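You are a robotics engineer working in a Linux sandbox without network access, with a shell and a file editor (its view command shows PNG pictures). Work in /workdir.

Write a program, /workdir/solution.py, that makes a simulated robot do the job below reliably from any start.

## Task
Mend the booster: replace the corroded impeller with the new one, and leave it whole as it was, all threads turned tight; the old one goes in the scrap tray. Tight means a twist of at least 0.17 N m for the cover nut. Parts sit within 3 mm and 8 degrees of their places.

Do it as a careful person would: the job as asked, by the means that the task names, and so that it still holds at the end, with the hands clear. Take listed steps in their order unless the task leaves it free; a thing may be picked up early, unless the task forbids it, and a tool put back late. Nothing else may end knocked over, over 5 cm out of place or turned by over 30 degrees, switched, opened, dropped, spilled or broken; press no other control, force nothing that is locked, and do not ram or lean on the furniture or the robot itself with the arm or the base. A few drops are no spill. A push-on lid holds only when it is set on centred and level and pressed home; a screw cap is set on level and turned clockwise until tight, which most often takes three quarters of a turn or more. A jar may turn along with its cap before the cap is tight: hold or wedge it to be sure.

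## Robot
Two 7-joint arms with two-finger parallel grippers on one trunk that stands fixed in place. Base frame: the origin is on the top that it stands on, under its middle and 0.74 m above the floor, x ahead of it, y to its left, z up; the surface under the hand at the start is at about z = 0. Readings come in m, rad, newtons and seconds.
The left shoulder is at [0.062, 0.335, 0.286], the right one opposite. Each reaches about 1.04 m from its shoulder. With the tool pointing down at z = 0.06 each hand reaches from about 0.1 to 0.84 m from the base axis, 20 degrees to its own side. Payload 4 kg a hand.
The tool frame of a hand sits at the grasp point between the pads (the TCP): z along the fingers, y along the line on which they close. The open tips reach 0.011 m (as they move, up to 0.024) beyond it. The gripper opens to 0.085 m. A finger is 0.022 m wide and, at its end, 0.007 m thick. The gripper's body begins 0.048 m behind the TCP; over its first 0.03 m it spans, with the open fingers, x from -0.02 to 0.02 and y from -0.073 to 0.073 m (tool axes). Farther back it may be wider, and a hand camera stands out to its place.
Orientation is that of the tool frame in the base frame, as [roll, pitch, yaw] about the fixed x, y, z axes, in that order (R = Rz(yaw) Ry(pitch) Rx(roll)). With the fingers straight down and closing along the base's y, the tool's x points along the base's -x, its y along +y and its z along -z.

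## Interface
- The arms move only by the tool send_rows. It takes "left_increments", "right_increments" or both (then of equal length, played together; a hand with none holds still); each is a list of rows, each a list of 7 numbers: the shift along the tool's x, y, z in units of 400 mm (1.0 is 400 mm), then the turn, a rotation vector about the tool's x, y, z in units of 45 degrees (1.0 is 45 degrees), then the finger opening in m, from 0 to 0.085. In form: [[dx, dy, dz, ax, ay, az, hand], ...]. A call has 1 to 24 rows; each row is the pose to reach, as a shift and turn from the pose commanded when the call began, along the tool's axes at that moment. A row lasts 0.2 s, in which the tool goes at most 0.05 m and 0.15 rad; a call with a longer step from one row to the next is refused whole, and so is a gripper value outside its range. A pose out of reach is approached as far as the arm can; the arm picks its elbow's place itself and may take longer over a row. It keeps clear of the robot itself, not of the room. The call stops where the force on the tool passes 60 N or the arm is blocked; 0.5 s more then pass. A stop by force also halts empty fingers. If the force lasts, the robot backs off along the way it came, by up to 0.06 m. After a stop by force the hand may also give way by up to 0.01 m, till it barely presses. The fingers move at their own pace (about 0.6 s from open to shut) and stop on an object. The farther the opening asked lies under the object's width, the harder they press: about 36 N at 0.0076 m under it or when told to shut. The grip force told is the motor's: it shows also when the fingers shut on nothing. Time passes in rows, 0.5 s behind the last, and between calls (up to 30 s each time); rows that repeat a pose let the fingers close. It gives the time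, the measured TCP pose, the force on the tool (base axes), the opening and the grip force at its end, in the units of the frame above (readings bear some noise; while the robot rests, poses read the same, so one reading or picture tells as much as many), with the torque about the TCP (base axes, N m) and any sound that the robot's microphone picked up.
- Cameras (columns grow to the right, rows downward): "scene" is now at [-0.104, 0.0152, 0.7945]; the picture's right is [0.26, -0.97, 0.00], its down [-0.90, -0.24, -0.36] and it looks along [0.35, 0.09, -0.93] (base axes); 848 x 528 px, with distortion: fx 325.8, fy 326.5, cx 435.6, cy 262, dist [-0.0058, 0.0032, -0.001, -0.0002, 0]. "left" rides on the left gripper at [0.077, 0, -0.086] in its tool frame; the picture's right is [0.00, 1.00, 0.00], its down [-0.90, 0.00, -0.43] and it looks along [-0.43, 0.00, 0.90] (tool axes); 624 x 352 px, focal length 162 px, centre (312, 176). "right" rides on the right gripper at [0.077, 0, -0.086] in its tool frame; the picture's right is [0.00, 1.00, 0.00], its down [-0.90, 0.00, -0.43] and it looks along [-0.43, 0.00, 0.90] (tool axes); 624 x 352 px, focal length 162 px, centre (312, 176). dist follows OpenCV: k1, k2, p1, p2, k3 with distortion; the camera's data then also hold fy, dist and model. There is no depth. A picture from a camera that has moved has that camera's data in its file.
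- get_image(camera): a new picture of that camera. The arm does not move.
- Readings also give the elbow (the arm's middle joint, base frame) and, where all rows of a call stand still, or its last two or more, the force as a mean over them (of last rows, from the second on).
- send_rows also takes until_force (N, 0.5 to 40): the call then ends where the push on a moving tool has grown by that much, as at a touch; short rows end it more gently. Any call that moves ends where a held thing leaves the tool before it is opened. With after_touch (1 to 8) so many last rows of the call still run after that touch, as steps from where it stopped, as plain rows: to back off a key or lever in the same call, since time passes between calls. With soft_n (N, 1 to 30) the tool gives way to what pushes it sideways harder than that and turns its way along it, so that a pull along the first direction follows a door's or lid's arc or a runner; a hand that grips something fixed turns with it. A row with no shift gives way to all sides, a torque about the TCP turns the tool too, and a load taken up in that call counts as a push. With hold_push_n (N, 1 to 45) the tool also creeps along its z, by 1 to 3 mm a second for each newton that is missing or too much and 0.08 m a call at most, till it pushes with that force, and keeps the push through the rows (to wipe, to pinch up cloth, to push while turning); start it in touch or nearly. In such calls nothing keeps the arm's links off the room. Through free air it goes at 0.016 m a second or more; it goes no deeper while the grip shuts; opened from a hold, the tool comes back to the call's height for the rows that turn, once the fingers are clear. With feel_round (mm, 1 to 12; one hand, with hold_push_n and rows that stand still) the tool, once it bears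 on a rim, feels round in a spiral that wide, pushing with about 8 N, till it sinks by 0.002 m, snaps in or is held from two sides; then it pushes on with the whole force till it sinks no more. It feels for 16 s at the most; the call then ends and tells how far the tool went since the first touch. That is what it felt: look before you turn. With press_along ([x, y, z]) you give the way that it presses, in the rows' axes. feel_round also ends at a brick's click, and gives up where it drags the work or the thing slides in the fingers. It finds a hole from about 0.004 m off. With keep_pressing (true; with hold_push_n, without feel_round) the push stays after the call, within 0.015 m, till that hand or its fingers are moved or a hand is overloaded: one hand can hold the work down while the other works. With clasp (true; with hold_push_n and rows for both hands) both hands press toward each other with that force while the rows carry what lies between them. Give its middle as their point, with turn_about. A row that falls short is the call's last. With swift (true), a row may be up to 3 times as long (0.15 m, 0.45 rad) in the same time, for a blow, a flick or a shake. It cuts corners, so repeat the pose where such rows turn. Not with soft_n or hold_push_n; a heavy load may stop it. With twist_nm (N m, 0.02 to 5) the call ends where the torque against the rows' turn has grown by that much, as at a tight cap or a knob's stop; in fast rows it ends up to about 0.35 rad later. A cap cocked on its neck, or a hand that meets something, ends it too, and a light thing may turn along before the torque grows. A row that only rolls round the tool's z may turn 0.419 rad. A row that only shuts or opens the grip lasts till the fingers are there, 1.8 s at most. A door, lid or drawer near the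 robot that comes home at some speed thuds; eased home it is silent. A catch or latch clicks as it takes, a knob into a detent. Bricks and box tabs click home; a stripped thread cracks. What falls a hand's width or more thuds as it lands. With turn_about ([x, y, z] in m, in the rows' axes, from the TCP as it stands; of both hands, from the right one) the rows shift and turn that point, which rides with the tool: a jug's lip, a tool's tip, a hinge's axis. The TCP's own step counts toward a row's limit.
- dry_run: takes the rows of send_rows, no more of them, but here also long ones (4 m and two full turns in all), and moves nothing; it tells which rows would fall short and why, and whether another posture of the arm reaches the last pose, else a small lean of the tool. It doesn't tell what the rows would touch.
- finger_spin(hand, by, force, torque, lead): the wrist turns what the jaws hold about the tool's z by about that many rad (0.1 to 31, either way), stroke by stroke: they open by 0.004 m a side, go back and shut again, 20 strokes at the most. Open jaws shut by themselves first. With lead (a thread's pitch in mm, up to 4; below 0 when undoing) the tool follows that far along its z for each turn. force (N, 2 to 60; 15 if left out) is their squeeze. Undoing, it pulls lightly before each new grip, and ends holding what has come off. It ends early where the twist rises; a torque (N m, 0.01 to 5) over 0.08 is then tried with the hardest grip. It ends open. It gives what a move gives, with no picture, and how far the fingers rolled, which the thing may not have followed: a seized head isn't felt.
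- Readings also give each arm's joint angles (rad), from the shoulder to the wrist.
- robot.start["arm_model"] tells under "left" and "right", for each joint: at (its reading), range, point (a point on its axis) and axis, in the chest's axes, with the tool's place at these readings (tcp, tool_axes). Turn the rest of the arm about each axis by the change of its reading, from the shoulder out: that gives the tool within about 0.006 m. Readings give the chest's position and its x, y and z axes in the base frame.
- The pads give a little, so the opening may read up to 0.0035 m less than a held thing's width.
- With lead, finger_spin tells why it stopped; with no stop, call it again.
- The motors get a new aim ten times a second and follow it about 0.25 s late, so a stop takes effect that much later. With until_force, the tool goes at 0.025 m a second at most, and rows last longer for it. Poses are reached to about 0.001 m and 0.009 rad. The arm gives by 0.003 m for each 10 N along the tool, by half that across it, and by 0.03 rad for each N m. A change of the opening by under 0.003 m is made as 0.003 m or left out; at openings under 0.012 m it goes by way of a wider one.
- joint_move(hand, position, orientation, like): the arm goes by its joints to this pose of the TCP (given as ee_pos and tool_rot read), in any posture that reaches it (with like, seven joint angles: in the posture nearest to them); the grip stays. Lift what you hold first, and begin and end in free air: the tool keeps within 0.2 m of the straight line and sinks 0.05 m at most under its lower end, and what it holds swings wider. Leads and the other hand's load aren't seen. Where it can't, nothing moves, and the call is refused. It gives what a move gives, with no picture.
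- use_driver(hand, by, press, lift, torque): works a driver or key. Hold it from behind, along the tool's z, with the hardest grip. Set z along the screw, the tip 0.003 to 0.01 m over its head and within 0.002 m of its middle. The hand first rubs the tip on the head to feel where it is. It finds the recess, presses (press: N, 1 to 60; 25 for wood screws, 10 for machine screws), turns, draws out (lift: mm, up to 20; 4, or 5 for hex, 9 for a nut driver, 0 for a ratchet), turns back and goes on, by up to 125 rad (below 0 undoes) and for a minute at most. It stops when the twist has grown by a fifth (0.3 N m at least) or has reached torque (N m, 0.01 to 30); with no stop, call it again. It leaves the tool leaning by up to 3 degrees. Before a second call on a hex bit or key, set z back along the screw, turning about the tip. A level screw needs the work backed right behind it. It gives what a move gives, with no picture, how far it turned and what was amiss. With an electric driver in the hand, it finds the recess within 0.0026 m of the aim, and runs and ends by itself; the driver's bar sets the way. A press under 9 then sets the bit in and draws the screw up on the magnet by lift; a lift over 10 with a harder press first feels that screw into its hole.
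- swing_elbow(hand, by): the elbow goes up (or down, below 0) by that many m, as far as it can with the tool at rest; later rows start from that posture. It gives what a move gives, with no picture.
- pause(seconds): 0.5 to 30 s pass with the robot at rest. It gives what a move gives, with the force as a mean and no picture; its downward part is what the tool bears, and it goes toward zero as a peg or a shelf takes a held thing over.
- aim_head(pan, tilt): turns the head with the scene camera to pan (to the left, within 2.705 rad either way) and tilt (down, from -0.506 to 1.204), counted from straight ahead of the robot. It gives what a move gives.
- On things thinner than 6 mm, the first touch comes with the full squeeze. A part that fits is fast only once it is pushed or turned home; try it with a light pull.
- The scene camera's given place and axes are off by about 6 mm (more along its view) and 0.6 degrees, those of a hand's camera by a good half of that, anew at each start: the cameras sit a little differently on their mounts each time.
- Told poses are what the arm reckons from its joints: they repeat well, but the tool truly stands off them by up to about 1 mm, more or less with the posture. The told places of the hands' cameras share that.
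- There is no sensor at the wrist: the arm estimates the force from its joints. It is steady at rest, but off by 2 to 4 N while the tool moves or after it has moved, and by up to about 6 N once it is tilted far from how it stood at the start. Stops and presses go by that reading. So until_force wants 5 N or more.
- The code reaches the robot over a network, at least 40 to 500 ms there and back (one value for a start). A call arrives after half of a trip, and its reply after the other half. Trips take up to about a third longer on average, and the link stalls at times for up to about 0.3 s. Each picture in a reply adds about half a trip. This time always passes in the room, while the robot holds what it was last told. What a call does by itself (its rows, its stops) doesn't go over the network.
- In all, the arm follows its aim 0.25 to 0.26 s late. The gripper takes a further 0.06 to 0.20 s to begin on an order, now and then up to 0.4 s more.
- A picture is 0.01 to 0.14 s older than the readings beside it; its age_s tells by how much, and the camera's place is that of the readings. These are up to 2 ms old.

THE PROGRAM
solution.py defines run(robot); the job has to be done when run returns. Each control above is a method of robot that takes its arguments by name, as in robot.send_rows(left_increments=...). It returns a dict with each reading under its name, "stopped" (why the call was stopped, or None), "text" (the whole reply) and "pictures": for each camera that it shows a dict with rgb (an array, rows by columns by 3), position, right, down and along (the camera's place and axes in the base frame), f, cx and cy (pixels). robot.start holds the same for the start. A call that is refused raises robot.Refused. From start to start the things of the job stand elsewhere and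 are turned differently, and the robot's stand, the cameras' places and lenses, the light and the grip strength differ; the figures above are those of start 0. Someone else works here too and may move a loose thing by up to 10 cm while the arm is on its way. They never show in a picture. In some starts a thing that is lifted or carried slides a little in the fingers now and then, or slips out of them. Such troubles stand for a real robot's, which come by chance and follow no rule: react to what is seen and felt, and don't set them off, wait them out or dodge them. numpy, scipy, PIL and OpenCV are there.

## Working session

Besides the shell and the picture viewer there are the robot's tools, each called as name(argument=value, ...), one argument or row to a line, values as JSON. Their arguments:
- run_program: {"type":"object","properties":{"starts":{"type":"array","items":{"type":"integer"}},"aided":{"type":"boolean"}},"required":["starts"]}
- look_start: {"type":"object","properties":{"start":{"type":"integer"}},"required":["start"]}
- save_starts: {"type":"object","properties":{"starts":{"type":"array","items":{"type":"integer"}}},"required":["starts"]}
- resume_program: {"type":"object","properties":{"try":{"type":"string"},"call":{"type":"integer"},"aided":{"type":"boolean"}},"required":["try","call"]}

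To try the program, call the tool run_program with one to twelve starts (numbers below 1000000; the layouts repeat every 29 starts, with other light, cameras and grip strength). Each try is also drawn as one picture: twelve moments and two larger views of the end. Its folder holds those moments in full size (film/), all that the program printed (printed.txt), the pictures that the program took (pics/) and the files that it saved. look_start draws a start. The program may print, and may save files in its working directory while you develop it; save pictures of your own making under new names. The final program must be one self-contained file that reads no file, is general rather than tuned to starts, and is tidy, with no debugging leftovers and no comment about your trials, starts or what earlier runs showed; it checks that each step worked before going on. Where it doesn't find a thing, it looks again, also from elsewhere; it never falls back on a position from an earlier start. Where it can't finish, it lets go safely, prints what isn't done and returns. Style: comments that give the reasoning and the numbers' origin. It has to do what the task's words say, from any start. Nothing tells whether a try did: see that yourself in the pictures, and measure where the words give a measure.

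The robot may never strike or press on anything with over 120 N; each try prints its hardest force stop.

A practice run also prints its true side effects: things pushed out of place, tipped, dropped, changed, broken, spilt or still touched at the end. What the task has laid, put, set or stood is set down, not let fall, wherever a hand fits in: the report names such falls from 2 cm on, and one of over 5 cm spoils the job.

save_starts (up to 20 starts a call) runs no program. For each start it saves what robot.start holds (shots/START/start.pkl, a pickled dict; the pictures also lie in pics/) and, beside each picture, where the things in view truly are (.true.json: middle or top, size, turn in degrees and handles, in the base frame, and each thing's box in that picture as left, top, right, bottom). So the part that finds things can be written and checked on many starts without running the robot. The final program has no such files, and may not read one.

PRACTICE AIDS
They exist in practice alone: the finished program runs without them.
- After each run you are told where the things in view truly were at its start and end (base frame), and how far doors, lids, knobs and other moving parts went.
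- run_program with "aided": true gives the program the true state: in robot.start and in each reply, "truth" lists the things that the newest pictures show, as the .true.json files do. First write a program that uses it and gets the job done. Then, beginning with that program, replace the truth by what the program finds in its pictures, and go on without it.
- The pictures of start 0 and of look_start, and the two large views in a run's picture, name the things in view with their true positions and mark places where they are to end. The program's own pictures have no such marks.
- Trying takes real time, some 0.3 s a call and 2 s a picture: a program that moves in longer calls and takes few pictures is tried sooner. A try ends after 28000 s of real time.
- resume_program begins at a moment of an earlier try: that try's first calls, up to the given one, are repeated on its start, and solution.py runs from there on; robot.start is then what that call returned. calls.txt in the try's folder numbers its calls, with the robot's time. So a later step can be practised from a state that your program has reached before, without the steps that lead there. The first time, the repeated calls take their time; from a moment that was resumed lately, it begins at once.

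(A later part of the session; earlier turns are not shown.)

```bash
cd /workdir && cat src/b_see.py
```

```text
# ---------------------------------------------------------------- seeing

class View:
    """One picture, with its camera's geometry and the colours that matter."""

    def __init__(self, picture, mount=np.zeros(6), opening=None):
        self.picture = picture
        self.focal = np.array([picture['f'], picture.get('fy', picture['f'])])
        self.middle = np.array([picture['cx'], picture['cy']]) - 0.5
        self.set_mount(mount)

        # Colours are told apart by the logarithms of channel ratios, which shadows leave
        # alone. Typical (red/green, green/blue): bench (0.2, 0.45), brass (0.25, 1.1),
        # pump (-0.55, -0.5), corroded impeller (-0.4, 0.2), tray (1.3, 0).
        rgb = picture['rgb'].astype(np.float32)
        red, green, blue = np.moveaxis(np.log(cv2.GaussianBlur(rgb, (0, 0), 0.6) + 3), 2, 0)
        self.warm, self.yellow = red - green, green - blue
        off_hue = np.maximum(abs(self.warm - 0.2) - 0.1, 0)
        # Where brass glares, red and green are clipped and only blue falls short of white.
        glare = ramp(np.minimum(red, green), np.log(200), np.log(230)) * ramp(self.yellow, 0.1, 0.2)
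        self.colours = {
            'blue': ramp(blue - red, 0.25, 0.75) * ramp(-self.yellow, 0.05, 0.2),
            'brass': np.maximum(ramp(self.yellow - 1.5 * off_hue, 0.58, 0.82), glare),
            'green': ramp(-self.warm, 0.0, 0.15) * ramp(self.yellow, -0.05, 0.05),
            'red': ramp(self.warm - np.maximum(self.yellow, 0), 0.4, 0.7)}
        self.light = np.log(rgb.sum(axis=2) + 12)
        # In these a hole is dark even where it shows the bench, or a grey gleam on its wall.
        self.blue_light = np.log(np.maximum(rgb[..., 2] - 0.4 * rgb[..., 0], 0) + 10)
        self.yellow_light = np.log(np.maximum(rgb[..., 1] - 0.6 * rgb[..., 2], 0) + 5)

        # A hand's fingers fill its picture from row 200 down, but for the gap between
        # them, which is 0.135 m from the camera and ends at the palm in row 265.
        self.open = np.ones(rgb.shape[:2], np.float32)
        if opening is not None:
            self.open[200:] = 0
            gap, column = int(self.focal[0] * opening / 2 / 0.135), int(self.middle[0])
            self.open[200:265, column - gap:column + gap + 1] = 1

    def set_mount(self, mount):
        """Correct the told camera pose by a shift and a turn in the camera's own axes."""
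        told = np.column_stack([self.picture[axis] for axis in ('right', 'down', 'along')])
        self.position = self.picture['position'] + told @ mount[:3]
        self.axes = told @ Rotation.from_rotvec(mount[3:]).as_matrix()

    def project(self, points):
        """Column and row of base-frame points; far outside for those behind the camera."""
        local = (points - self.position) @ self.axes
        ahead = local[..., 2] > 0.02
        x, y = (local[..., k] / np.where(ahead, local[..., 2], 1) for k in (0, 1))
        k1, k2, p1, p2, k3 = self.picture.get('dist', np.zeros(5))
        r2 = np.minimum(x * x + y * y, 4)
        radial = 1 + r2 * (k1 + r2 * (k2 + r2 * k3))
        bent = np.stack([x * radial + 2 * p1 * x * y + p2 * (r2 + 2 * x * x),
                         y * radial + 2 * p2 * x * y + p1 * (r2 + 2 * y * y)], axis=-1)
        return np.where(ahead[..., None], bent * self.focal + self.middle, -99)

    def sample(self, image, points):
        pixels = self.project(points)
        return ndimage.map_coordinates(image, [pixels[..., 1], pixels[..., 0]], order=1)

    def in_line(self, points, centre, radius, heights):
        """Which points' lines of sight cross a level disc round `centre` at these heights."""
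        crosses = np.zeros(points.shape[:-1], bool)
        for z in heights:
            share = (z - points[..., 2:]) / (self.position[2] - points[..., 2:])
            crosses |= apart(points + share * (self.position - points), centre) < radius
        return crosses

    def bare_bench(self, near):
        """Mask of the pixels that show bare wood, like that round the point `near`."""
        ring = np.concatenate([at_height(near, 0) + circle(r, 60) for r in (0.12, 0.16, 0.2)])
        warm, yellow = self.sample(self.warm, ring), self.sample(self.yellow, ring)
        woody = (abs(warm - 0.25) < 0.25) & (abs(yellow - 0.45) < 0.25)
        wood = (np.median(warm[woody]), np.median(yellow[woody])) if woody.any() else (0.2, 0.45)
        # Black things take on the room's warm light, so small dark patches are left out too.
        around = cv2.morphologyEx(self.light, cv2.MORPH_CLOSE, np.ones((21, 21), np.uint8))
        mask = ((abs(self.warm - wood[0]) < 0.13) & (abs(self.yellow - wood[1]) < 0.17)
                & (self.light > around - 0.4) & (self.light > np.log(70)))
        mask = cv2.medianBlur(mask.astype(np.uint8), 3)
        return cv2.erode(mask, np.ones((3, 3), np.uint8)) * self.open


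def ring_mean(image, step, outer, inner=0.0):
    """Mean over a disc or a ring round each cell of a level grid."""
    cells = grid(np.zeros(3), step * np.ceil(outer / step), step)
    distance = apart(cells, np.zeros(3))
    kernel = ((distance >= inner) & (distance <= outer)).astype(np.float32)
    return cv2.filter2D(image.astype(np.float32), -1, kernel / kernel.sum(),
                        borderType=cv2.BORDER_CONSTANT)


def climb(score, start, steps, effort=400):
    """The nearby maximum of a score, and its value."""
    simplex = np.vstack([np.zeros(len(steps)), np.eye(len(steps))])
    best = optimize.minimize(
        lambda move: -score(start + move * steps), simplex[0], method='Nelder-Mead',
        options=dict(initial_simplex=simplex, xatol=0.02, maxfev=effort))
    return start + best.x * steps, -best.fun


def rim_contrast(view, image, centres, inside, outside):
    """How much darker it is just inside a rim; the root favours rims dark all round."""
    centres = centres[..., None, :]
    drop = view.sample(image, centres + outside) - view.sample(image, centres + inside)
    return np.sqrt(np.maximum(drop, 0) + 0.01).mean(axis=-1) ** 2


def fit_hole(view, image, near, reach, radius):
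    """Centre and contrast of a round hole in the level plane through `near`."""
    def contrast(centres, gap):
        return rim_contrast(view, image, centres, circle(radius - gap), circle(radius + gap))

    # The edge is blurred over about 3 mm: a wide gap finds it, a narrow one places it.
    cells = grid(near, reach, 0.0005)
    rough = contrast(cells, 0.0016)
    xy, _ = climb(lambda xy: contrast(at_height(xy, near[2]), 0.0008),
                  cells[peak(rough)][:2], np.full(2, 0.0004))
    return at_height(xy, near[2]), rough.max()


def fit_nut(view, near, reach):
    """Middle of a nut's top, no yaw, and how plainly its hole (radius 0.0033) shows."""
    top, contrast = fit_hole(view, view.yellow_light, near, reach, 0.0033)
    return top, 0.0, contrast


def fit_impeller(view, near, reach):
    """Middle and yaw of the square bore in a hub's top, and how plainly it shows."""
    cells, yaws = grid(near, reach, 0.0006), np.radians(np.arange(0, 90, 10))
    rough = np.array([rim_contrast(view, view.yellow_light, cells, square(BORE - 0.003, yaw),
                                   square(BORE + 0.003, yaw)) for yaw in yaws])
    centre, bright = cells[peak(rough)[1:]], np.exp(view.yellow_light)
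    for _ in range(2):
        patch = grid(centre, 0.008, 0.0002)
        light, radius = view.sample(bright, patch), apart(patch, centre)
        bore, hub = (np.median(light[abs(radius - r) < 0.001]) for r in (0.001, 0.008))
        # The blurred edge lies half way between the two; the corners are 0.0059 out.
        dark = ramp((hub - light) / max(hub - bore, 1), 0.4, 0.6) * (radius < 0.0068) + 1e-9
        centre = np.average(patch, axis=(0, 1), weights=np.dstack([dark] * 3))
    # The corners lead the fourth angular moment, which gives the yaw to about 1 degree.
    bearing = np.arctan2(patch[..., 1] - centre[1], patch[..., 0] - centre[0])
    return centre, np.angle(-np.sum(dark * radius ** 2 * np.exp(4j * bearing))) / 4, rough.max()


def fit_cover(view, near, reach):
    """Middle of the cover's top and its yaw, by its three holes, and how plainly they show."""
    knob = COVER.height - COVER.ledge
    cells, yaws = grid(near - UP * knob, reach, 0.001), np.radians(np.arange(0, 120, 1.5))
    wide = grid(near - UP * knob, reach + STUD_CIRCLE + 0.002, 0.001)
    holes = rim_contrast(view, view.blue_light, wide, circle(0.0021, 12), circle(0.0051, 12))
    rough = []
    for yaw in yaws:
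        spots = (cells[..., None, :] + circle(STUD_CIRCLE, 3, yaw) - wide[0, 0]) / 0.001
        found = ndimage.map_coordinates(holes, [spots[..., 0], spots[..., 1]], order=1)
        rough.append(np.log(found + 0.01).sum(axis=-1))
    best = peak(np.array(rough))
    ears = circle(STUD_CIRCLE, 3, yaws[best[0]])
    fits = [fit_hole(view, view.blue_light, cells[best[1:]] + ear, 0.002, 0.0036) for ear in ears]
    found = np.array([centre for centre, _ in fits])
    centre = found.mean(axis=0)
    yaw = yaws[best[0]] + np.cross(ears, found - centre)[:, 2].mean() / STUD_CIRCLE ** 2
    # Holes that are not where a level cover has them mean that it is tilted.
    misfit = apart(found, centre + circle(STUD_CIRCLE, 3, yaw)).max()
    contrast = min(contrast for _, contrast in fits) if misfit < 0.0012 else 0.0
    return centre + UP * knob, yaw, contrast


FITS = {NUT: fit_nut, COVER: fit_cover, NEW_IMPELLER: fit_impeller, OLD_IMPELLER: fit_impeller}


def measure(view, part, reach):
    """The part as this close view shows it, or None unless it is plainly there, upright."""
    rise = UP * part.kind.height / 2
    top, yaw, contrast = FITS[part.kind](view, part.centre + rise, reach)
    seen = Part(part.name, part.kind, top - rise, part.yaw + fold(yaw - part.yaw, part.kind.period))
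    # Holes give a contrast of 0.5 to 2. So may shadows, but they lack this colour round them.
    colour = view.sample(view.colours[part.kind.colour], seen.mouths(True)[:, None] + circle(0.008))
    return seen if contrast > 0.3 and colour.mean() > 0.5 else None


class Outline:
    """The pixels round a fallen part in one view, against which a guess of its lie is tried."""

    SIZE = 160

    def __init__(self, view, part, hidden):
        self.view, kind = view, part.kind
        scale = self.SIZE / (2.6 * kind.radius + 0.04)
        self.zoom = scale * np.linalg.norm(part.centre - view.position) / view.focal[0]
        self.corner = view.project(part.centre) - self.SIZE / 2 / self.zoom
        rows, columns = np.indices((self.SIZE, self.SIZE)) / self.zoom
        pixels = [rows + self.corner[1], columns + self.corner[0]]
        colour, blue, light, known = (
            ndimage.map_coordinates(image, pixels, order=1)
            for image in (view.colours[kind.colour], view.colours['blue'],
                          view.blue_light if kind is COVER else view.light, view.open))
        colour = ndimage.grey_closing(colour, int(0.005 * scale))   # over gleams and shadows
        if part.base > 0.1 and kind is not COVER:
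            # On the pump brass mirrors the blue and loses its own colour, but it is never blue.
            colour = np.maximum(colour, 0.5 * (1 - blue))
        for solids, hollows in hidden:
            known[self.draw(solids) & ~self.draw(hollows)] = 0
        # Both are scaled so that a plain view of the whole part scores about 1 and 0.25.
        self.weights = (colour - 0.4) * known / (0.6 * np.pi * (kind.body * scale) ** 2)
        # A hole is darker than nearly all of a ring round it; a stripe between gleams is not.
        ring = [ndimage.shift(light, spot[:2] * scale, order=0) for spot in circle(0.006, 16)]
        pits = ramp((np.sort(ring, axis=0)[2] - light) * colour, 0.1, 0.7)
        self.holes = 0.35 * ndimage.gaussian_filter(pits, 0.0015 * scale) - 0.05

    def pixels(self, points):
        return (self.view.project(points) - self.corner) * self.zoom

    def draw(self, rims):
        mask = np.zeros((self.SIZE, self.SIZE), np.uint8)
        for rim in rims:
            hull = cv2.convexHull((self.pixels(rim) * 16).astype(np.int32))
            cv2.fillConvexPoly(mask, hull, 1, shift=4)
        return mask.view(bool)

    def match(self, part, rims):
        """Outlines alone hardly tell how a nut is tipped; the places of the holes do."""
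        sight = self.view.position - part.centre
        facing = part.axis @ sight / np.linalg.norm(sight)
        mouths = self.pixels(part.mouths(facing > 0))
        holes = ndimage.map_coordinates(self.holes, mouths.T[::-1], order=1).mean()
        return self.weights[self.draw(rims)].sum() + abs(facing) * holes


def fit_lie(views, part, hidden):
    """The part placed and tipped so that it matches these views best, and how well it does.

    `hidden` lists what else has the part's colour, as solids and the hollows in them.
    """
    outlines = [Outline(view, part, hidden) for view in views]

    def placed(fit):
        guess = replace(part, centre=fit[:3], tip=at_height(fit[3:5], 0), yaw=fit[5])
        return guess.standing_on(abs(fit[2]))

    def score(fit):
        guess = placed(fit)
        rims = guess.rims()
        # Where the views leave it open, it is likelier upright, and likelier on the bench.
        return (np.mean([outline.match(guess, rims) for outline in outlines])
                + 0.01 * guess.axis[2] - 10 * min(abs(fit[2]), 0.004))

    tips = [np.zeros(3), *circle(0.8, 5), *circle(1.6, 6), *circle(2.4, 5), np.pi * toward(0)]
    yaws = np.arange(4) * TURN / 12 if part.kind is COVER else [0.0]
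    fits = [(np.array([*part.centre[:2], part.base, *tip[:2], yaw]), 0)
            for tip in tips for yaw in yaws]
    for keep, effort in ((len(fits), 60), (8, 200), (3, 400)):
        fits = [climb(score, fit, np.array([0.005, 0.005, 0.005, 0.25, 0.25, 0.25]), effort)
                for fit, _ in fits[:keep]]
        fits.sort(key=lambda entry: -entry[1])
    return placed(fits[0][0]), fits[0][1]


def patch_scores(view, kind, cells, visible):
    """For each cell, how like a lone patch of this kind's colour and size it looks (0 to 1)."""
    colour = view.sample(view.colours[kind.colour], cells) * visible
    step, means = apart(cells[0, 0], cells[0, 1]), []
    for ring in ((kind.body,), (1.2 * kind.radius + 0.016, 1.2 * kind.radius + 0.006)):
        seen = ring_mean(visible, step, *ring)
        means.append(ring_mean(colour, step, *ring) / np.maximum(seen, 0.7))
    return np.clip(means[0] - 1.5 * means[1], 0, 1)


def best_spot(cells, scores, misses=()):
    """The cell on which two views agree best, or None. Things at other heights shift."""
    agreed = np.sort(scores, axis=0)[-2:]
    # Of equal spots, the one that more views show is the likelier.
    agreed = agreed[0] * (0.8 + 0.2 * np.mean(scores, axis=0))
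    for miss in misses:
        agreed[(apart(cells, miss) < 0.025) & (abs(cells[..., 2] - miss[2]) < 0.045)] = 0
    return cells[peak(agreed)] if agreed.max() > 0.3 else None


def spot_pump(view, near, half):
    """Score, axis and first stud's bearing of the best blue disc with three brass nuts.

    The pump scores about 0.85; its pictures on the leaflet stay under 0.45.
    """
    step, yaws = 0.004, np.radians(np.arange(0, 120, 8))
    cells = grid(at_height(near, NUT_SEAT + 0.014), half, step)
    cover = ramp(ring_mean(view.sample(view.colours['blue'], cells), step, 0.038), 0.5, 0.9)
    brass = view.sample(view.colours['brass'], cells)
    nuts = np.sqrt(np.clip(ring_mean(brass, step, 0.011) - ring_mean(brass, step, 0.028, 0.02),
                           0, 1))
    scores = np.array([cover * np.mean([ndimage.shift(nuts, -stud[:2] / step, order=0)
                                        for stud in circle(STUD_CIRCLE, 3, yaw)], axis=0)
                       for yaw in yaws])
    best = peak(scores)
    return scores[best], at_height(cells[best[1:]], 0), yaws[best[0]]


def calibrate(views, axis, yaw):
    """The pump's axis and yaw and the camera's mount, from views of the nuts all round.

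    An error of the mount turns with the hand and the pump does not, which parts the two;
    the studs' known circle gives the camera's height. Also returns the median misfit in px.
    """
    def tops(fit):
        for view in views:
            view.set_mount(fit[3:])
        return at_height(fit, NUT_SEAT + NUT.height) + circle(STUD_CIRCLE, 3, fit[2])

    def misfits(fit, seen):
        points = tops(fit)
        pixels = np.array([view.project(points) for view in views])
        # Holes are found to about 0.4 px; the mount is off by about 4 mm and 0.006 rad.
        return np.concatenate([(pixels - seen).ravel() / 0.4, fit[3:6] / 0.004, fit[6:] / 0.006])

    fit = np.concatenate([axis[:2], [yaw], np.zeros(6)])
    for reach in (0.014, 0.003):
        points = tops(fit)
        seen = np.array([[view.project(fit_nut(view, point, reach)[0]) for point in points]
                         for view in views])
        fit = optimize.least_squares(misfits, fit, args=(seen,), loss='soft_l1', x_scale=0.001).x
    return at_height(fit, 0), fit[2], fit[3:], 0.4 * np.median(abs(misfits(fit, seen)[:-6]))
```

```bash
cd /workdir && cat src/c_arm.py
```

```text
# ---------------------------------------------------------------- moving

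@dataclass(frozen=True)
class Hold:
    """How a part sits in the hand."""
    part: Part
    offset: np.ndarray  # of its centre from the TCP, in tool axes
    yaw: float          # its yaw less the tool's heading
    lean: float         # the tool's lean at which it is upright

    def carried(self, pose):
        """The part as it should be with the tool at this pose."""
        return replace(self.part, centre=pose.point + pose.axes @ self.offset,
                       yaw=pose.heading + self.yaw, tip=pose.axes[:, 1] * (pose.lean - self.lean))

    def pose_for(self, centre, heading, lean=0.0):
        pose = Pose(centre, heading, lean)
        return pose.moved(-pose.axes @ self.offset)

    def resting(self, lean):
        """Height of its centre when it rests on something, with the tool at this lean."""
        part = self.carried(Pose(UP, 0.0, lean))
        return part.centre[2] - part.base


class Arm:
    """One arm: its readings, its camera and its plain moves."""

    def __init__(self, robot, side):
        self.robot, self.side = robot, side
        self.sign = 1 if side == 'left' else -1
        self.shoulder = np.add(robot.start['arm_model'][side]['point'][1],
                               robot.start['chest position'])
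        self.mount = np.zeros(6)
        self.hold = None
        self.bad_grasps = []
        self.read(robot.start)
        self.opening = min(self.width, WIDE)

    def read(self, reply):
        point = np.array(reply[self.side + '_ee_pos'])
        self.axes = Rotation.from_euler('xyz', reply[self.side + '_tool_rot']).as_matrix()
        # Joint 7 tells which way the wrist is wound: it is near zero at the neutral heading.
        wound = self.neutral(point) - self.sign * reply[self.side + '_joint angles'][6]
        heading = wound + fold(np.arctan2(self.axes[0, 1], -self.axes[1, 1]) - wound)
        self.pose = Pose(point, heading, np.arctan2(self.axes[2, 0], -self.axes[2, 2]))
        self.width = reply[self.side + '_grip_width']
        self.force = np.array(reply[self.side + '_contact_force'])
        self.twist = reply[self.side + '_wrist_torque'][2]

    @property
    def empty(self):
        """Whether the fingers have shut further than any part lets them."""
        return self.width < 0.012

    def neutral(self, point):
        """The heading straight away from the shoulder, which leaves the wrist unwound."""
        return np.arctan2(point[1] - self.shoulder[1], point[0] - self.shoulder[0])

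    def unwound(self, heading, point, period=TURN):
        """The equivalent heading that is nearest to neutral at this point."""
        return self.neutral(point) + fold(heading - self.neutral(point), period)

    def winding(self, pose):
        return pose.heading - self.neutral(pose.point)

    def stretch(self, pose):
        return np.linalg.norm(pose.point - WRIST * pose.axes[:, 2] - self.shoulder)

    def reaches(self, pose, spare=0.0):
        """Whether the arm can take this pose with its elbow up.

        Where the wrist would have to bend backward, or a joint of it nears its end, the
        arm swings its elbow down toward the bench instead.
        """
        axes = pose.axes
        wrist = pose.point - WRIST * axes[:, 2]
        stretch, bearing = np.linalg.norm(wrist - self.shoulder), self.neutral(wrist)
        if not REACH[0] + spare < stretch < REACH[1] - spare:
            return False
        slope = np.arcsin((wrist - self.shoulder)[2] / stretch) - np.arccos(
            (FOREARM ** 2 + stretch ** 2 - UPPER_ARM ** 2) / (2 * FOREARM * stretch))
        forearm = np.cos(slope) * toward(bearing) + np.sin(slope) * UP
        hinge = np.cross(axes[:, 2], forearm)
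        swivel = np.arccos(hinge @ toward(bearing - TURN / 4) / (np.linalg.norm(hinge) + 1e-9))
        bend = np.arccos(axes[:, 2] @ forearm)
        winding = self.winding(pose)
        roll = winding + fold(np.arctan2(-hinge @ axes[:, 0], hinge @ axes[:, 1]) - winding)
        return swivel < 1.35 and bend < 2.0 and abs(roll) < 2.9

    def raised(self, pose, z):
        """The pose at this height, drawn in if the arm is too short for it there."""
        pose = pose.at_height(z)
        while self.stretch(pose) >= REACH[1]:
            pose = pose.moved(-0.01 * toward(self.neutral(pose.point)))
        return pose

    def way_up(self, pose, z):
        """The two corners on the way from a pose to this height, where the tool ends upright.

        It keeps its lean, which may be what keeps it clear, as far up as the wrist allows.
        """
        turn = pose
        for height in np.linspace(pose.point[2], z, 20):
            if not self.reaches(self.raised(pose, height)):
                break
            turn = self.raised(pose, height)
        return [turn, self.raised(replace(pose, lean=0.0), z)]

    def look(self):
        """A picture, taken at rest, as the arm may creep by 1 mm after a move."""
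        self.read(self.robot.pause(seconds=0.5))
        picture = self.robot.get_image(camera=self.side)['pictures'][self.side]
        return View(picture, self.mount, self.width)

    def row(self, shift=(0, 0, 0), turn=(0, 0, 0)):
        return [*np.divide(shift, 0.4), *np.divide(turn, TURN / 8), self.opening]

    def rows_to(self, poses):
        return [self.row(self.axes.T @ (pose.point - self.pose.point),
                         Rotation.from_matrix(self.axes.T @ pose.axes).as_rotvec())
                for pose in poses]

    def send(self, rows, **stops):
        """Play rows. Returns whether a stop ended them early."""
        reply = self.robot.send_rows(**{self.side + '_increments': rows}, **stops)
        self.read(reply)
        if self.hold and self.empty:
            part, last, self.hold = self.hold.part, self.hold.carried(self.pose), None
            part.centre, part.yaw = at_height(last.centre, part.kind.height / 2), last.yaw
            raise Astray(part, 'slipped out of the hand')
        if 'out of reach' in reply['text']:
            raise Trouble('a pose was out of reach')
        return bool(reply['stopped'])

    def follow(self, poses):
        """Go through free air. Calls stay under half a turn, where a rotation vector flips."""
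        for first in range(0, len(poses), 21):
            if self.send(self.rows_to(poses[first:first + 21])):
                raise Trouble('the arm was stopped on its way')

    def can_follow(self, poses):
        """Ask the robot, which also knows its joint limits and its own body."""
        keys = poses[::-int(np.ceil(len(poses) / 20))][::-1]
        return 'fall short' not in self.robot.dry_run(
            **{self.side + '_increments': self.rows_to(keys)})['text']

    def through(self, *corners):
        return [pose for ends in pairwise(corners) for pose in self.line(*ends)]

    def line(self, start, goal):
        """Poses from start to goal, round the shoulder, as the arm cannot pass close to it."""
        ends = [np.array([apart(pose.point, self.shoulder), self.neutral(pose.point),
                          pose.point[2], pose.heading, pose.lean]) for pose in (start, goal)]
        out, swing, rise, turn, tip = ends[1] - ends[0]
        length = np.linalg.norm([out, swing * max(ends[0][0], ends[1][0]), rise])
        # A row may go 0.05 m and 0.15 rad; parts are carried at half that speed.
        count = max(length / (0.025 if self.hold else 0.045), np.hypot(turn, tip) / 0.135, 1)
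        steps = np.linspace(ends[0], ends[1], int(np.ceil(count)) + 1)[1:]
        return [Pose(at_height(self.shoulder + radius * toward(bearing), z), heading, lean)
                for radius, bearing, z, heading, lean in steps]

    def park(self):
        """Go high and out on the arm's own side, elbow up and all joints far from their ends."""
        point = self.shoulder + (0.33, self.sign * 0.1, 0.14)
        goal = Pose(point, self.neutral(point))
        with suppress(Trouble):     # a joint at its end is what the next move cures
            self.follow(self.through(self.pose, *self.way_up(self.pose, point[2]), goal))
        # A move by the joints may swing 0.2 m wide and sink 0.05 m, so it has to start high.
        if self.pose.point[2] > OVERVIEW - 0.01:
            with suppress(self.robot.Refused):
                self.read(self.robot.joint_move(
                    hand=self.side, position=point.tolist(), like=[-0.3, 0.2, 0, 1.5, 0, 1.4, 0],
                    orientation=Rotation.from_matrix(goal.axes).as_euler('xyz').tolist()))

    def settle(self, pose):
        """Go to a pose close by. A move ends up to 1 mm off, so try for half of that."""
        for _ in range(3):
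            self.follow(self.line(self.pose, pose))
            if apart(self.pose.point, pose.point) < 0.0005:
                return

    def shift_up(self, rise, step=0.02, **stops):
        """Go straight up or down from the pose last commanded, which holds in contact too."""
        count = min(24, int(np.ceil(abs(rise) / step)))
        shifts = np.linspace(0, rise, count + 1)[1:]
        return self.send([self.row(self.axes[2] * shift) for shift in shifts], **stops)

    def touch_down(self, lowest, force=7):
        """Sink till the hand meets something, to `lowest` at most. Returns whether it did."""
        return self.shift_up(lowest - self.pose.point[2], 0.004, until_force=force)

    def set_fingers(self, opening):
        self.opening = min(opening, WIDE)
        self.send([self.row()])

    def roll(self, angle, opening, pitch=0.0, **stops):
        """Set the fingers, then roll clockwise as seen from above, along a thread if given."""
        self.opening = opening
        angles = np.linspace(0, angle, int(np.ceil(abs(angle) / 0.41)) + 1)
        return self.send([self.row(UP * pitch * a / TURN, UP * a) for a in angles], **stops)


FINGERS = 8     # so many of the hand's balls, which come first, are its fingertips


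def hand_shape(opening):
    """Balls (x, y, z, radius in tool axes) that wrap the hand."""
    half = opening / 2
    balls = [(x, side * (half + 0.004), z, 0.006)
             for x in (-0.006, 0.006) for side in (-1, 1) for z in (0.018, 0.0)]
    for side in (-1, 1):
        balls += [(0, side * (half + 0.014), -0.035, 0.018),    # finger links
                  (0, side * (0.04 + half / 3), -0.07, 0.02),   # knuckles
                  (0.062, side * 0.03, -0.155, 0.024)]          # housing on the wrist
    balls += [(0.08, 0, -0.097, 0.024), (-0.04, 0, -0.1, 0.022)]    # camera, box opposite
    balls += [(0, 0, -0.07, 0.025), (0, 0, -WRIST, 0.055)]
    balls += [(0, 0, -z, 0.04) for z in np.arange(0.115, 0.28, 0.025)]
    return np.array(balls)


class Bench:
    """What stands in the hand's way: the pump, the robot, the loose parts and all else."""

    CELL = 0.01
    LAYERS = 30     # nothing on the bench is higher than the leaflets

    def __init__(self, axis, pipes, shoulders, parts):
        self.axis, self.parts = axis, parts
        self.cells = grid(axis, SURVEYED, self.CELL)
        self.empty = np.zeros((*self.cells.shape[:2], self.LAYERS), bool)
        self.loose = np.zeros(self.cells.shape[:2], bool)
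        ahead, across = toward(pipes), toward(pipes + TURN / 4)
        # Upright cylinders (centre, radius, top), measured in side views.
        self.pump = [(axis, 0.053, COVER_SEAT)]
        for stud in axis + circle(STUD_CIRCLE, 3, pipes + TURN / 2):
            self.pump += [(stud, 0.012, COVER_SEAT), (stud, 0.003, STUD_TOP)]
        for side in (-1, 1):
            self.pump += [(axis + 0.065 * ahead + side * 0.025 * across, 0.02, 0.15),   # pipes
                          (axis - 0.062 * ahead + side * 0.017 * across, 0.023, 0.11)]  # box
        # The arms' feet; the head post's foot, the plate on it and its pole, which leans back.
        self.body = [(shoulder, 0.05, 0.35) for shoulder in shoulders]
        self.body += [(np.zeros(3), 0.05, 0.07)]
        self.body += [(x * toward(0), 0.032, 0.105) for x in np.arange(-0.11, 0.06, 0.04)]
        self.body += [(-0.16 * z * toward(0), 0.03, z + 0.15) for z in np.arange(0.05, 0.7, 0.15)]

    def carve(self, views, loose=()):
        """Map the rest: space through which some view sees bare wood is empty.

        Loose parts in these views are left out of the map, as they are followed one by one.
        """
        voxels = self.cells[:, :, None] + (np.arange(self.LAYERS)[:, None] + 0.5) * self.CELL * UP
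        for view in views:
            self.empty |= view.sample(view.bare_bench(self.axis), voxels) > 0.9
        for part in loose:
            self.loose |= apart(self.cells, part.centre) < part.kind.radius + 0.02
        # Things stand on the bench, so a column ends at its first empty voxel.
        heights = ndimage.grey_closing(np.cumprod(~self.empty, axis=2).sum(axis=2), 3) * self.CELL
        heights[self.loose & (heights < 0.15)] = 0
        self.floor_gap = ndimage.distance_transform_edt(heights == 0) * self.CELL
        # The cylinders fit the pump and the robot more closely than their outlines do.
        heights[apart(self.cells, self.axis) < 0.115] = 0
        for centre, radius, _ in self.body:
            heights[apart(self.cells, centre) < radius + 0.03] = 0
        # A leaflet's top corners hang free, 7 cm from its struts, but above its own foot.
        levels = (np.arange(self.LAYERS) + 0.5) * self.CELL
        solid = ndimage.binary_dilation(levels < heights[..., None], np.ones((3, 3, 3)), 7,
                                        mask=~self.empty & (heights[..., None] > 0))
        under = np.cumsum(solid[..., ::-1], axis=2)[..., ::-1] > 0
        free = np.pad(~under, ((0, 0), (0, 0), (0, 10)), constant_values=True)
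        self.gap = (ndimage.distance_transform_edt(free) - 0.5) * self.CELL

    def known(self, but=()):
        return [part for part in self.parts if part not in but and part.centre is not None]

    def room_round(self, but):
        """For each cell, the distance along the bench to whatever is nearest."""
        return np.min([self.floor_gap - self.CELL / 2]
                      + [apart(self.cells, part.centre) - part.kind.radius
                         for part in self.known(but)], axis=0)

    def clearance(self, poses, opening, hold=None, but=(), pump=True):
        """For each pose, the gaps from the balls of the hand and its load to anything else."""
        balls = hand_shape(opening)
        hand = slice(FINGERS, len(balls))
        if hold:
            but, level = (*but, hold.part), Pose(np.zeros(3), 0.0)
            load = hold.carried(level).rims()[:, ::2].reshape(-1, 3) @ level.axes
            balls = np.vstack([balls, np.column_stack([load, np.zeros(len(load))])])
        points = np.array([pose.point + balls[:, :3] @ pose.axes.T for pose in poses])
        index = (points - self.cells[0, 0] - UP * self.CELL / 2) / self.CELL
        gaps = ndimage.map_coordinates(self.gap, np.moveaxis(index, 2, 0), order=1, mode='nearest')
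        gaps[:, hand] = np.minimum(gaps[:, hand], points[:, hand, 2])
        loose = [(rim.mean(axis=0), apart(rim, rim.mean(axis=0)).max(), rim[:, 2].max())
                 for part in self.known(but) for rim in part.rims()]
        for centre, radius, top in self.body + loose + (self.pump if pump else []):
            out, over = apart(points, centre) - radius, points[..., 2] - top
            outside = np.hypot(np.maximum(out, 0), np.maximum(over, 0))
            gaps = np.minimum(gaps, outside + np.minimum(np.maximum(out, over), 0))
        return gaps - balls[:, 3]
```

```bash
cd /workdir && sed -n 1,360p src/d_job.py
```

```text
# ---------------------------------------------------------------- the job

def slant(part, pose):
    """The lean at which a part that is taken at this pose will be upright."""
    x, _, z = part.axis @ pose.axes
    return np.arctan2(x, -z)


def grasp_pose(part, heading, lean=0.0, by_disc=False):
    """Where the tool takes a part, by its handle or else across its disc."""
    def overhang(angle):
        # The fingertips end 5.3 mm past the pads' spot and are 22 mm wide; 2.5 mm is spare.
        return 0.0053 * np.cos(angle) + 0.011 * abs(np.sin(angle)) + 0.0025

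    kind, pose = part.kind, Pose(part.centre, heading, lean)
    spot = part.on_axis(kind.ledge / 2 if by_disc else
                        max(kind.hold, kind.ledge + overhang(slant(part, pose))))
    spot[2] = max(spot[2], part.base + overhang(lean))
    return replace(pose, point=spot - PAD_SPOT * pose.axes[:, 2])


class Job:
    """The steps of the job. Each starts with an empty hand and may be tried again."""

    def __init__(self, robot):
        self.robot = robot
        self.arms = [Arm(robot, side) for side in ('left', 'right')]
        self.worker = self.arm = self.bench = None
        self.nuts = [Part(f'{which} nut', NUT) for which in ('first', 'second', 'third')]
        self.cover = Part('cover', COVER)
        self.old = Part('corroded impeller', OLD_IMPELLER)
        self.new = Part('new impeller', NEW_IMPELLER)
        self.tray = Part('scrap tray', TRAY)
        self.parts = [*self.nuts, self.cover, self.old, self.new, self.tray]
        self.seats = {}     # for each part of the pump, a copy as it sits in its place
        self.strays = set()
        self.bad_spots = []

    # -------- finding the pump and getting to know the bench

    def views_of_room(self):
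        """The start's pictures, then more from the head and the hands for as long as asked."""
        for picture in self.robot.start['pictures'].values():
            yield View(picture)
        for pan in (0.0, 0.9, -0.9):
            self.robot.aim_head(pan=pan, tilt=1.1)
            yield View(self.robot.get_image(camera='scene')['pictures']['scene'])
        for arm in self.arms:
            for bearing in (1.0, 0.2, -0.6):
                point = at_height(arm.shoulder + 0.42 * toward(arm.sign * bearing), 0.42)
                arm.follow(arm.line(arm.pose, Pose(point, arm.neutral(point))))
                yield arm.look()
            arm.park()

    def find_pump(self):
        """Find the pump, give it to the nearer arm, and see it again from straight above."""
        for arm in self.arms:
            arm.park()
        for view in self.views_of_room():
            score, axis, _ = spot_pump(view, 0.3 * toward(0), 0.9)
            if score < 0.6:
                continue
            self.worker = self.arm = arm = min(self.arms, key=lambda a: apart(a.shoulder, axis))
            arm.follow(arm.line(arm.pose, Pose(at_height(axis, OVERVIEW), arm.neutral(axis))))
            view = arm.look()
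            score, axis, yaw = spot_pump(view, axis, 0.08)
            if score > 0.6:
                return view, axis, yaw
        raise Trouble('the pump is nowhere in sight')

    def survey(self):
        """Measure the pump, calibrate the hand camera, map the bench, find the loose things."""
        overview, axis, yaw = self.find_pump()
        arm, views = self.arm, []
        for winding in np.linspace(TWIST, -TWIST, 4):
            # At this height the fingertips pass 15 mm over the cover's knob.
            arm.follow(arm.line(arm.pose, Pose(at_height(axis, 0.22), arm.neutral(axis) + winding)))
            views.append(arm.look())
        arm.follow(arm.line(arm.pose, arm.pose.at_height(OVERVIEW)))
        self.axis, yaw, arm.mount, misfit = calibrate(views, axis, yaw)
        if misfit > 0.5:
            raise Trouble('the nuts could not be measured')
        overview.set_mount(arm.mount)

        def blue_toward(bearing):
            ends = [at_height(self.axis, 0.14) + 0.072 * toward(bearing + s) for s in (-0.35, 0.35)]
            return sum(view.sample(view.colours['blue'], np.array(ends)).sum() for view in views)

        # The pipes point away from one of the studs.
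        self.pipes = max(yaw + TURN / 2 + np.arange(3) * TURN / 3, key=blue_toward)
        self.bench = Bench(self.axis, self.pipes, [a.shoulder for a in self.arms], self.parts)
        # The cover's first ear is the one opposite the camera at the most natural heading.
        yaw = arm.unwound(yaw + TURN / 2, self.axis, TURN / 3) + TURN / 2
        for nut, stud in zip(self.nuts, circle(STUD_CIRCLE, 3, yaw)):
            self.note_seat(nut, self.axis + stud, NUT_SEAT, 0.0)
        self.note_seat(self.cover, self.axis, COVER_SEAT, yaw)
        self.note_seat(self.old, self.axis, IMPELLER_SEAT, self.pipes)
        self.seats[self.new] = replace(self.old, kind=NEW_IMPELLER)

        views.append(overview)
        for pose in self.lookouts(self.axis, 0.17):
            arm.follow(arm.line(arm.pose, pose))
            views.append(arm.look())
        self.bench.carve(views)
        for part in (self.tray, self.new):
            cells = self.search_cells(part, FLOORS[:1])
            part.centre = best_spot(cells, [self.patches(view, part, cells) for view in views])
            if part.centre is None and not self.search(part):
                raise Trouble(f'the {part.name} is nowhere in sight')
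            self.bench.carve([], [part])

    def note_seat(self, part, point, base, yaw):
        part.centre, part.yaw = at_height(point, base + part.kind.height / 2), yaw
        self.seats[part] = replace(part)

    def seated(self, part):
        return part in self.seats and np.array_equal(part.centre, self.seats[part].centre)

    def lookouts(self, centre, radius):
        """High poses round a point that the arm reaches well clear of the head's post."""
        points = at_height(centre, OVERVIEW) + circle(radius, 6 if radius else 1)
        poses = [Pose(point, self.arm.neutral(point)) for point in points]
        poses = [pose for pose in poses if self.arm.reaches(pose, 0.01) and pose.point[0] > 0.1
                 and apart(pose.point, self.arm.shoulder) > 0.12]
        return sorted(poses, key=lambda pose: pose.heading)

    def look_at(self, point, distance, winding=0.0, ahead=0.0, lean=0.0):
        """A picture with the point about this far beyond the TCP, or None if out of reach."""
        poses, costs = [], []
        for more, tip, turn in product((0, 0.07, 0.15), (0, 0.25, -0.25, 0.5), (0, 0.5, -0.5)):
            pose = Pose(point, self.arm.neutral(point) + winding + turn, lean + tip)
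            poses.append(pose.moved(-pose.axes @ (ahead, 0, distance + more)))
            costs.append(0.15 * more + 0.05 * abs(tip) + 0.01 * abs(turn))
        pose = self.choose(poses, costs, self.arm.opening, ample=0.05)
        if pose is None:
            return None
        self.travel(pose)
        return self.arm.look()

    # -------- finding loose parts

    def alike(self, part):
        others = self.bench.known([part])
        return [other for other in others if other.kind.colour == part.kind.colour]

    def behind_pump(self, view, points):
        low = points[..., 2] < COVER_SEAT - 0.04
        return low & view.in_line(points, self.axis, 0.068, (0.03, 0.08, 0.13, 0.176))

    def search_cells(self, part, floors):
        return np.array([grid(at_height(self.axis, floor + part.kind.height / 2), SURVEYED, 0.004)
                         for floor in floors])

    def patches(self, view, part, cells):
        """Where in these level grids a view may show the part, other known things left out."""
        visible = view.sample(view.open, cells) * ~self.behind_pump(view, cells)
        visible[cells[..., 0] < -0.12] = 0     # the bench ends just behind the robot
        for other in self.alike(part):
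            ends = other.centre[2] + np.array([-0.5, 0.5]) * other.kind.height
            visible[view.in_line(cells, other.centre, other.kind.radius + 0.002, ends)] = 0
        return np.array([patch_scores(view, part.kind, *level) for level in zip(cells, visible)])

    def search(self, part):
        """Look for a part from above, round where it was last, then ever farther out.

        Returns whether it was found. The part itself matches by 0.6 to 1.3 in a plain view,
        its picture on a leaflet by 0.45 at most; a poor match counts if there is no better.
        """
        last = self.axis if part.centre is None else part.centre
        cells = self.search_cells(part, FLOORS[:1] if part is self.tray else FLOORS)
        scores, misses, best, found = [], [], 0.3, None
        self.arm.set_fingers(WIDE)
        for pose in (self.lookouts(last, 0) + self.lookouts(last, 0.1)
                     + self.lookouts(self.axis, 0.2) + self.lookouts(self.axis, 0.4)):
            if best > 0.55 or not self.arm.can_follow(self.route(pose, WIDE)):
                continue
            self.travel(pose)
            view = self.arm.look()
            self.bench.carve([view])
            scores.append(self.patches(view, part, cells))
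            spot = best_spot(cells, scores, misses) if len(scores) > 2 else None
            if spot is not None:
                guess = Part(part.name, part.kind, spot)
                guess, match = (guess, 1.0) if part is self.tray else self.study(part, guess)
                if match > best:
                    best, found = match, guess
                misses.append(spot)
        if found:
            part.centre, part.tip = found.centre, found.tip
            part.yaw += fold(found.yaw - part.yaw, part.kind.period)
        return bool(found)

    def study(self, part, guess):
        """See a spot aslant from all round, to tell just how the part lies, if it is there."""
        views = [self.look_at(guess.centre, 0.1, winding, ahead=-0.02, lean=-0.25)
                 for winding in np.linspace(2.1, -2.1, 4)]
        views = [view for view in views if view and not self.behind_pump(view, guess.centre)]
        hidden = [(other.rims(), []) for other in self.alike(part)]
        if part is self.cover:
            # The open pump is as blue as the cover, but for its chamber.
            solids = [cylinder(at_height(centre, 0) + circle(radius), 0, top)
                      for centre, radius, top in self.bench.pump]
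            hidden.append((solids, [at_height(self.axis, COVER_SEAT) + circle(0.036)]))
        return fit_lie(views, guess, hidden) if len(views) > 1 else (guess, 0.0)

    def spot_again(self, part, view):
        """Update a part's place from one close view. Somebody may have moved it by 0.1 m."""
        cells = grid(part.centre, 0.13 + 1.2 * part.kind.radius, 0.002)[None]
        scores = self.patches(view, part, cells)
        best = peak(scores - apart(cells, part.centre))
        if scores[best] < 0.45:
            return False
        # The score is flat on top, so take the middle of its plateau.
        plateau = (scores > 0.9 * scores[best]) & (apart(cells, cells[best]) < part.kind.body)
        part.centre = cells[plateau].mean(axis=0)
        return True

    # -------- carrying

    def route(self, goal, opening):
        """Up, across with the tool upright, and down, no higher than it takes to keep 2 cm off."""
        arm, start = self.arm, self.arm.pose
        lowest = max(start.point[2], goal.point[2])
        for z in np.arange(lowest, max(lowest, OVERVIEW) + 0.05, 0.02):
            # Upright ends give the same corner twice; the arm cuts corners unless it dwells.
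            corners = arm.way_up(start, z) + arm.way_up(goal, z)[::-1]
            across = arm.through(*corners)
            if (self.bench.clearance(across, opening, arm.hold).min() > 0.02
                    and all(arm.reaches(pose) for pose in across[1:])):
                break
        return arm.through(start, *corners, goal)

    def travel(self, goal, opening=None):
        if opening is not None:
            self.arm.opening = opening
        self.arm.follow(self.route(goal, self.arm.opening))

    def choose(self, poses, costs, opening, but=(), ample=0.025):
        """The cheapest of these poses, counting tight room as a cost, that the arm can take.

        The map errs on the safe side and the fingers come down by touch, so at a high
        cost they alone may try where it shows no room.
        """
        arm = self.arm
        usable = [k for k, pose in enumerate(poses)
                  if abs(arm.winding(pose)) <= TWIST and arm.reaches(pose)]
        gaps = self.bench.clearance([poses[k] for k in usable], opening, but=but) if usable else []
        ranked = sorted((costs[k] - min(gap.min(), ample) + 0.05 * (gap.min() < 0.002), k)
                        for k, gap in zip(usable, gaps) if gap[FINGERS:].min() > 0.002)
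        for _, k in ranked[:25]:
            above = poses[k].moved(UP * HOVER)
            if arm.can_follow(self.route(above, opening) + arm.line(above, poses[k])):
                return poses[k]
        return None

    def plan_grasp(self, part, leans=LEANS):
        """The pose at which to take a part and the width to expect, or None for no way.

        The hand leans where it has to, as near the arm's own foot, or to share the turn
        that a tipped part needs between taking it and setting it down.
        """
        arm, kind, poses, costs = self.arm, part.kind, [], []
        by_disc = kind.ledge and 2 * kind.body < WIDE - PLAY and part.axis[2] < 0.6
        width = 2 * kind.body if by_disc else kind.width
        if kind is COVER and part not in self.strays:
            # With one ear opposite the camera all three holes show past the fingers.
            headings = part.yaw + TURN / 2 + np.arange(3) * TURN / 3
        else:
            headings = np.arctan2(part.axis[1], part.axis[0]) + np.arange(24) * TURN / 24
        for lean, sign, heading in product(leans, (1, -1), headings):
            pose = grasp_pose(part, arm.unwound(heading, part.centre), sign * lean, by_disc)
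            askew, left = abs(part.axis @ pose.axes[:, 1]), slant(part, pose)
            if kind is not NUT and (askew > 0.35 or abs(left) > 0.7 and not by_disc):
                continue
            cost = 0.002 * abs(arm.winding(pose)) + 0.01 * (not arm.reaches(pose, 0.012))
            cost += 0.012 * (lean > 0) + 0.025 * (lean ** 2 + left ** 2 * (part is not self.old))
            cost += 0.1 * askew + 0.015 * (kind is COVER and heading != headings[0])
            cost += 0.05 * sum(np.linalg.norm(bad.point - pose.point) < 0.02
                               and abs(bad.axes[:, 1] @ pose.axes[:, 1]) > 0.9
                               for bad in arm.bad_grasps)
            poses.append(pose)
            costs.append(cost)
        but = [part, self.tray] if self.in_tray(part) else [part]
        grasp = self.choose(poses, costs, width + PLAY + 0.006, but)
        return grasp and (grasp, width)

    def in_tray(self, part):
        return apart(part.centre, self.tray.centre) < TRAY.body

    def pick(self, part, leans=LEANS):
        """Take an upright part from the bench, looking at it again from just above."""
        for _ in range(4):
            plan, planned = self.plan_grasp(part, leans), replace(part)
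            if not plan:
                raise Astray(part, 'lies where the hand cannot get at it')
            grasp, width = plan
            self.travel(grasp.moved(UP * HOVER), width + PLAY + 0.01)
            view = self.arm.look()
            seen = self.spot_again(part, view) and measure(view, part, 0.005)
            if seen:
                part.centre, part.yaw = seen.centre, seen.yaw
            turned = part.yaw - planned.yaw if part.kind is COVER else 0.0
            if apart(part.centre, planned.centre) > 0.012 or abs(turned) > 0.15:
                continue
            if not seen:
                break
            return self.grip(part, grasp_pose(part, grasp.heading + turned, grasp.lean), width)
        raise Astray(part, 'does not stand where it was seen')

    def retrieve(self, part):
        """Find a stray part and move it till it stands upright where the working arm can take it.

        One new grip turns it by up to 1.9 rad, so one that lies upside down may need two. The
        other arm fetches what the working arm cannot see, reach, or grip in three tries.
        """
        for _ in range(6):
            for arm in sorted(self.arms, key=lambda a: (len(a.bad_grasps) // 3, a != self.worker)):
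                self.use(arm)
                plan = self.search(part) and (part is self.tray or self.plan_grasp(part))
                if plan:
                    break
            else:
                raise Lost(f'the {part.name} is lost or out of reach')
            if part is self.tray or arm is self.worker and self.stands_well(part):
                self.bad_spots.append(part.centre)
                part.centre, part.tip = at_height(part.centre, part.kind.height / 2), np.zeros(3)
                return self.strays.remove(part)
            grasp, width = plan
            self.travel(grasp.moved(UP * HOVER), width + PLAY + 0.006)
            self.grip(part, grasp, width)
            if part is self.old and arm is self.worker and self.tray not in self.strays:
                self.lay_in_tray()
                return self.strays.remove(part)
            self.put_aside()
        raise Trouble(f'the {part.name} will not stand upright')

    def stands_well(self, part):
        """Upright on the bench, and not at a spot that has been given its chance already."""
        return (part.axis[2] > 0.98 and part.base < 0.003 and not self.in_tray(part)
                and all(apart(part.centre, spot) > 0.01 for spot in self.bad_spots))

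    def use(self, arm):
        if arm is not self.arm:
            self.arm.park()
            self.arm = arm

    def grip(self, part, grasp, width):
        """Come down on a part, shut the fingers, and note how it sits in them."""
        arm = self.arm
        arm.bad_grasps.append(grasp)
        arm.settle(grasp.at_height(arm.pose.point[2]))
        if arm.touch_down(grasp.point[2], force=10):
            if arm.pose.point[2] > grasp.point[2] + 0.004:
                raise Astray(part, 'is not clear for the fingers')
            arm.shift_up(0.003)
        arm.set_fingers(SHUT)
        if abs(arm.width - width) > 0.007:
            raise Astray(part, 'is not between the fingers')
        for each in self.arms:
            each.bad_grasps.clear()
```

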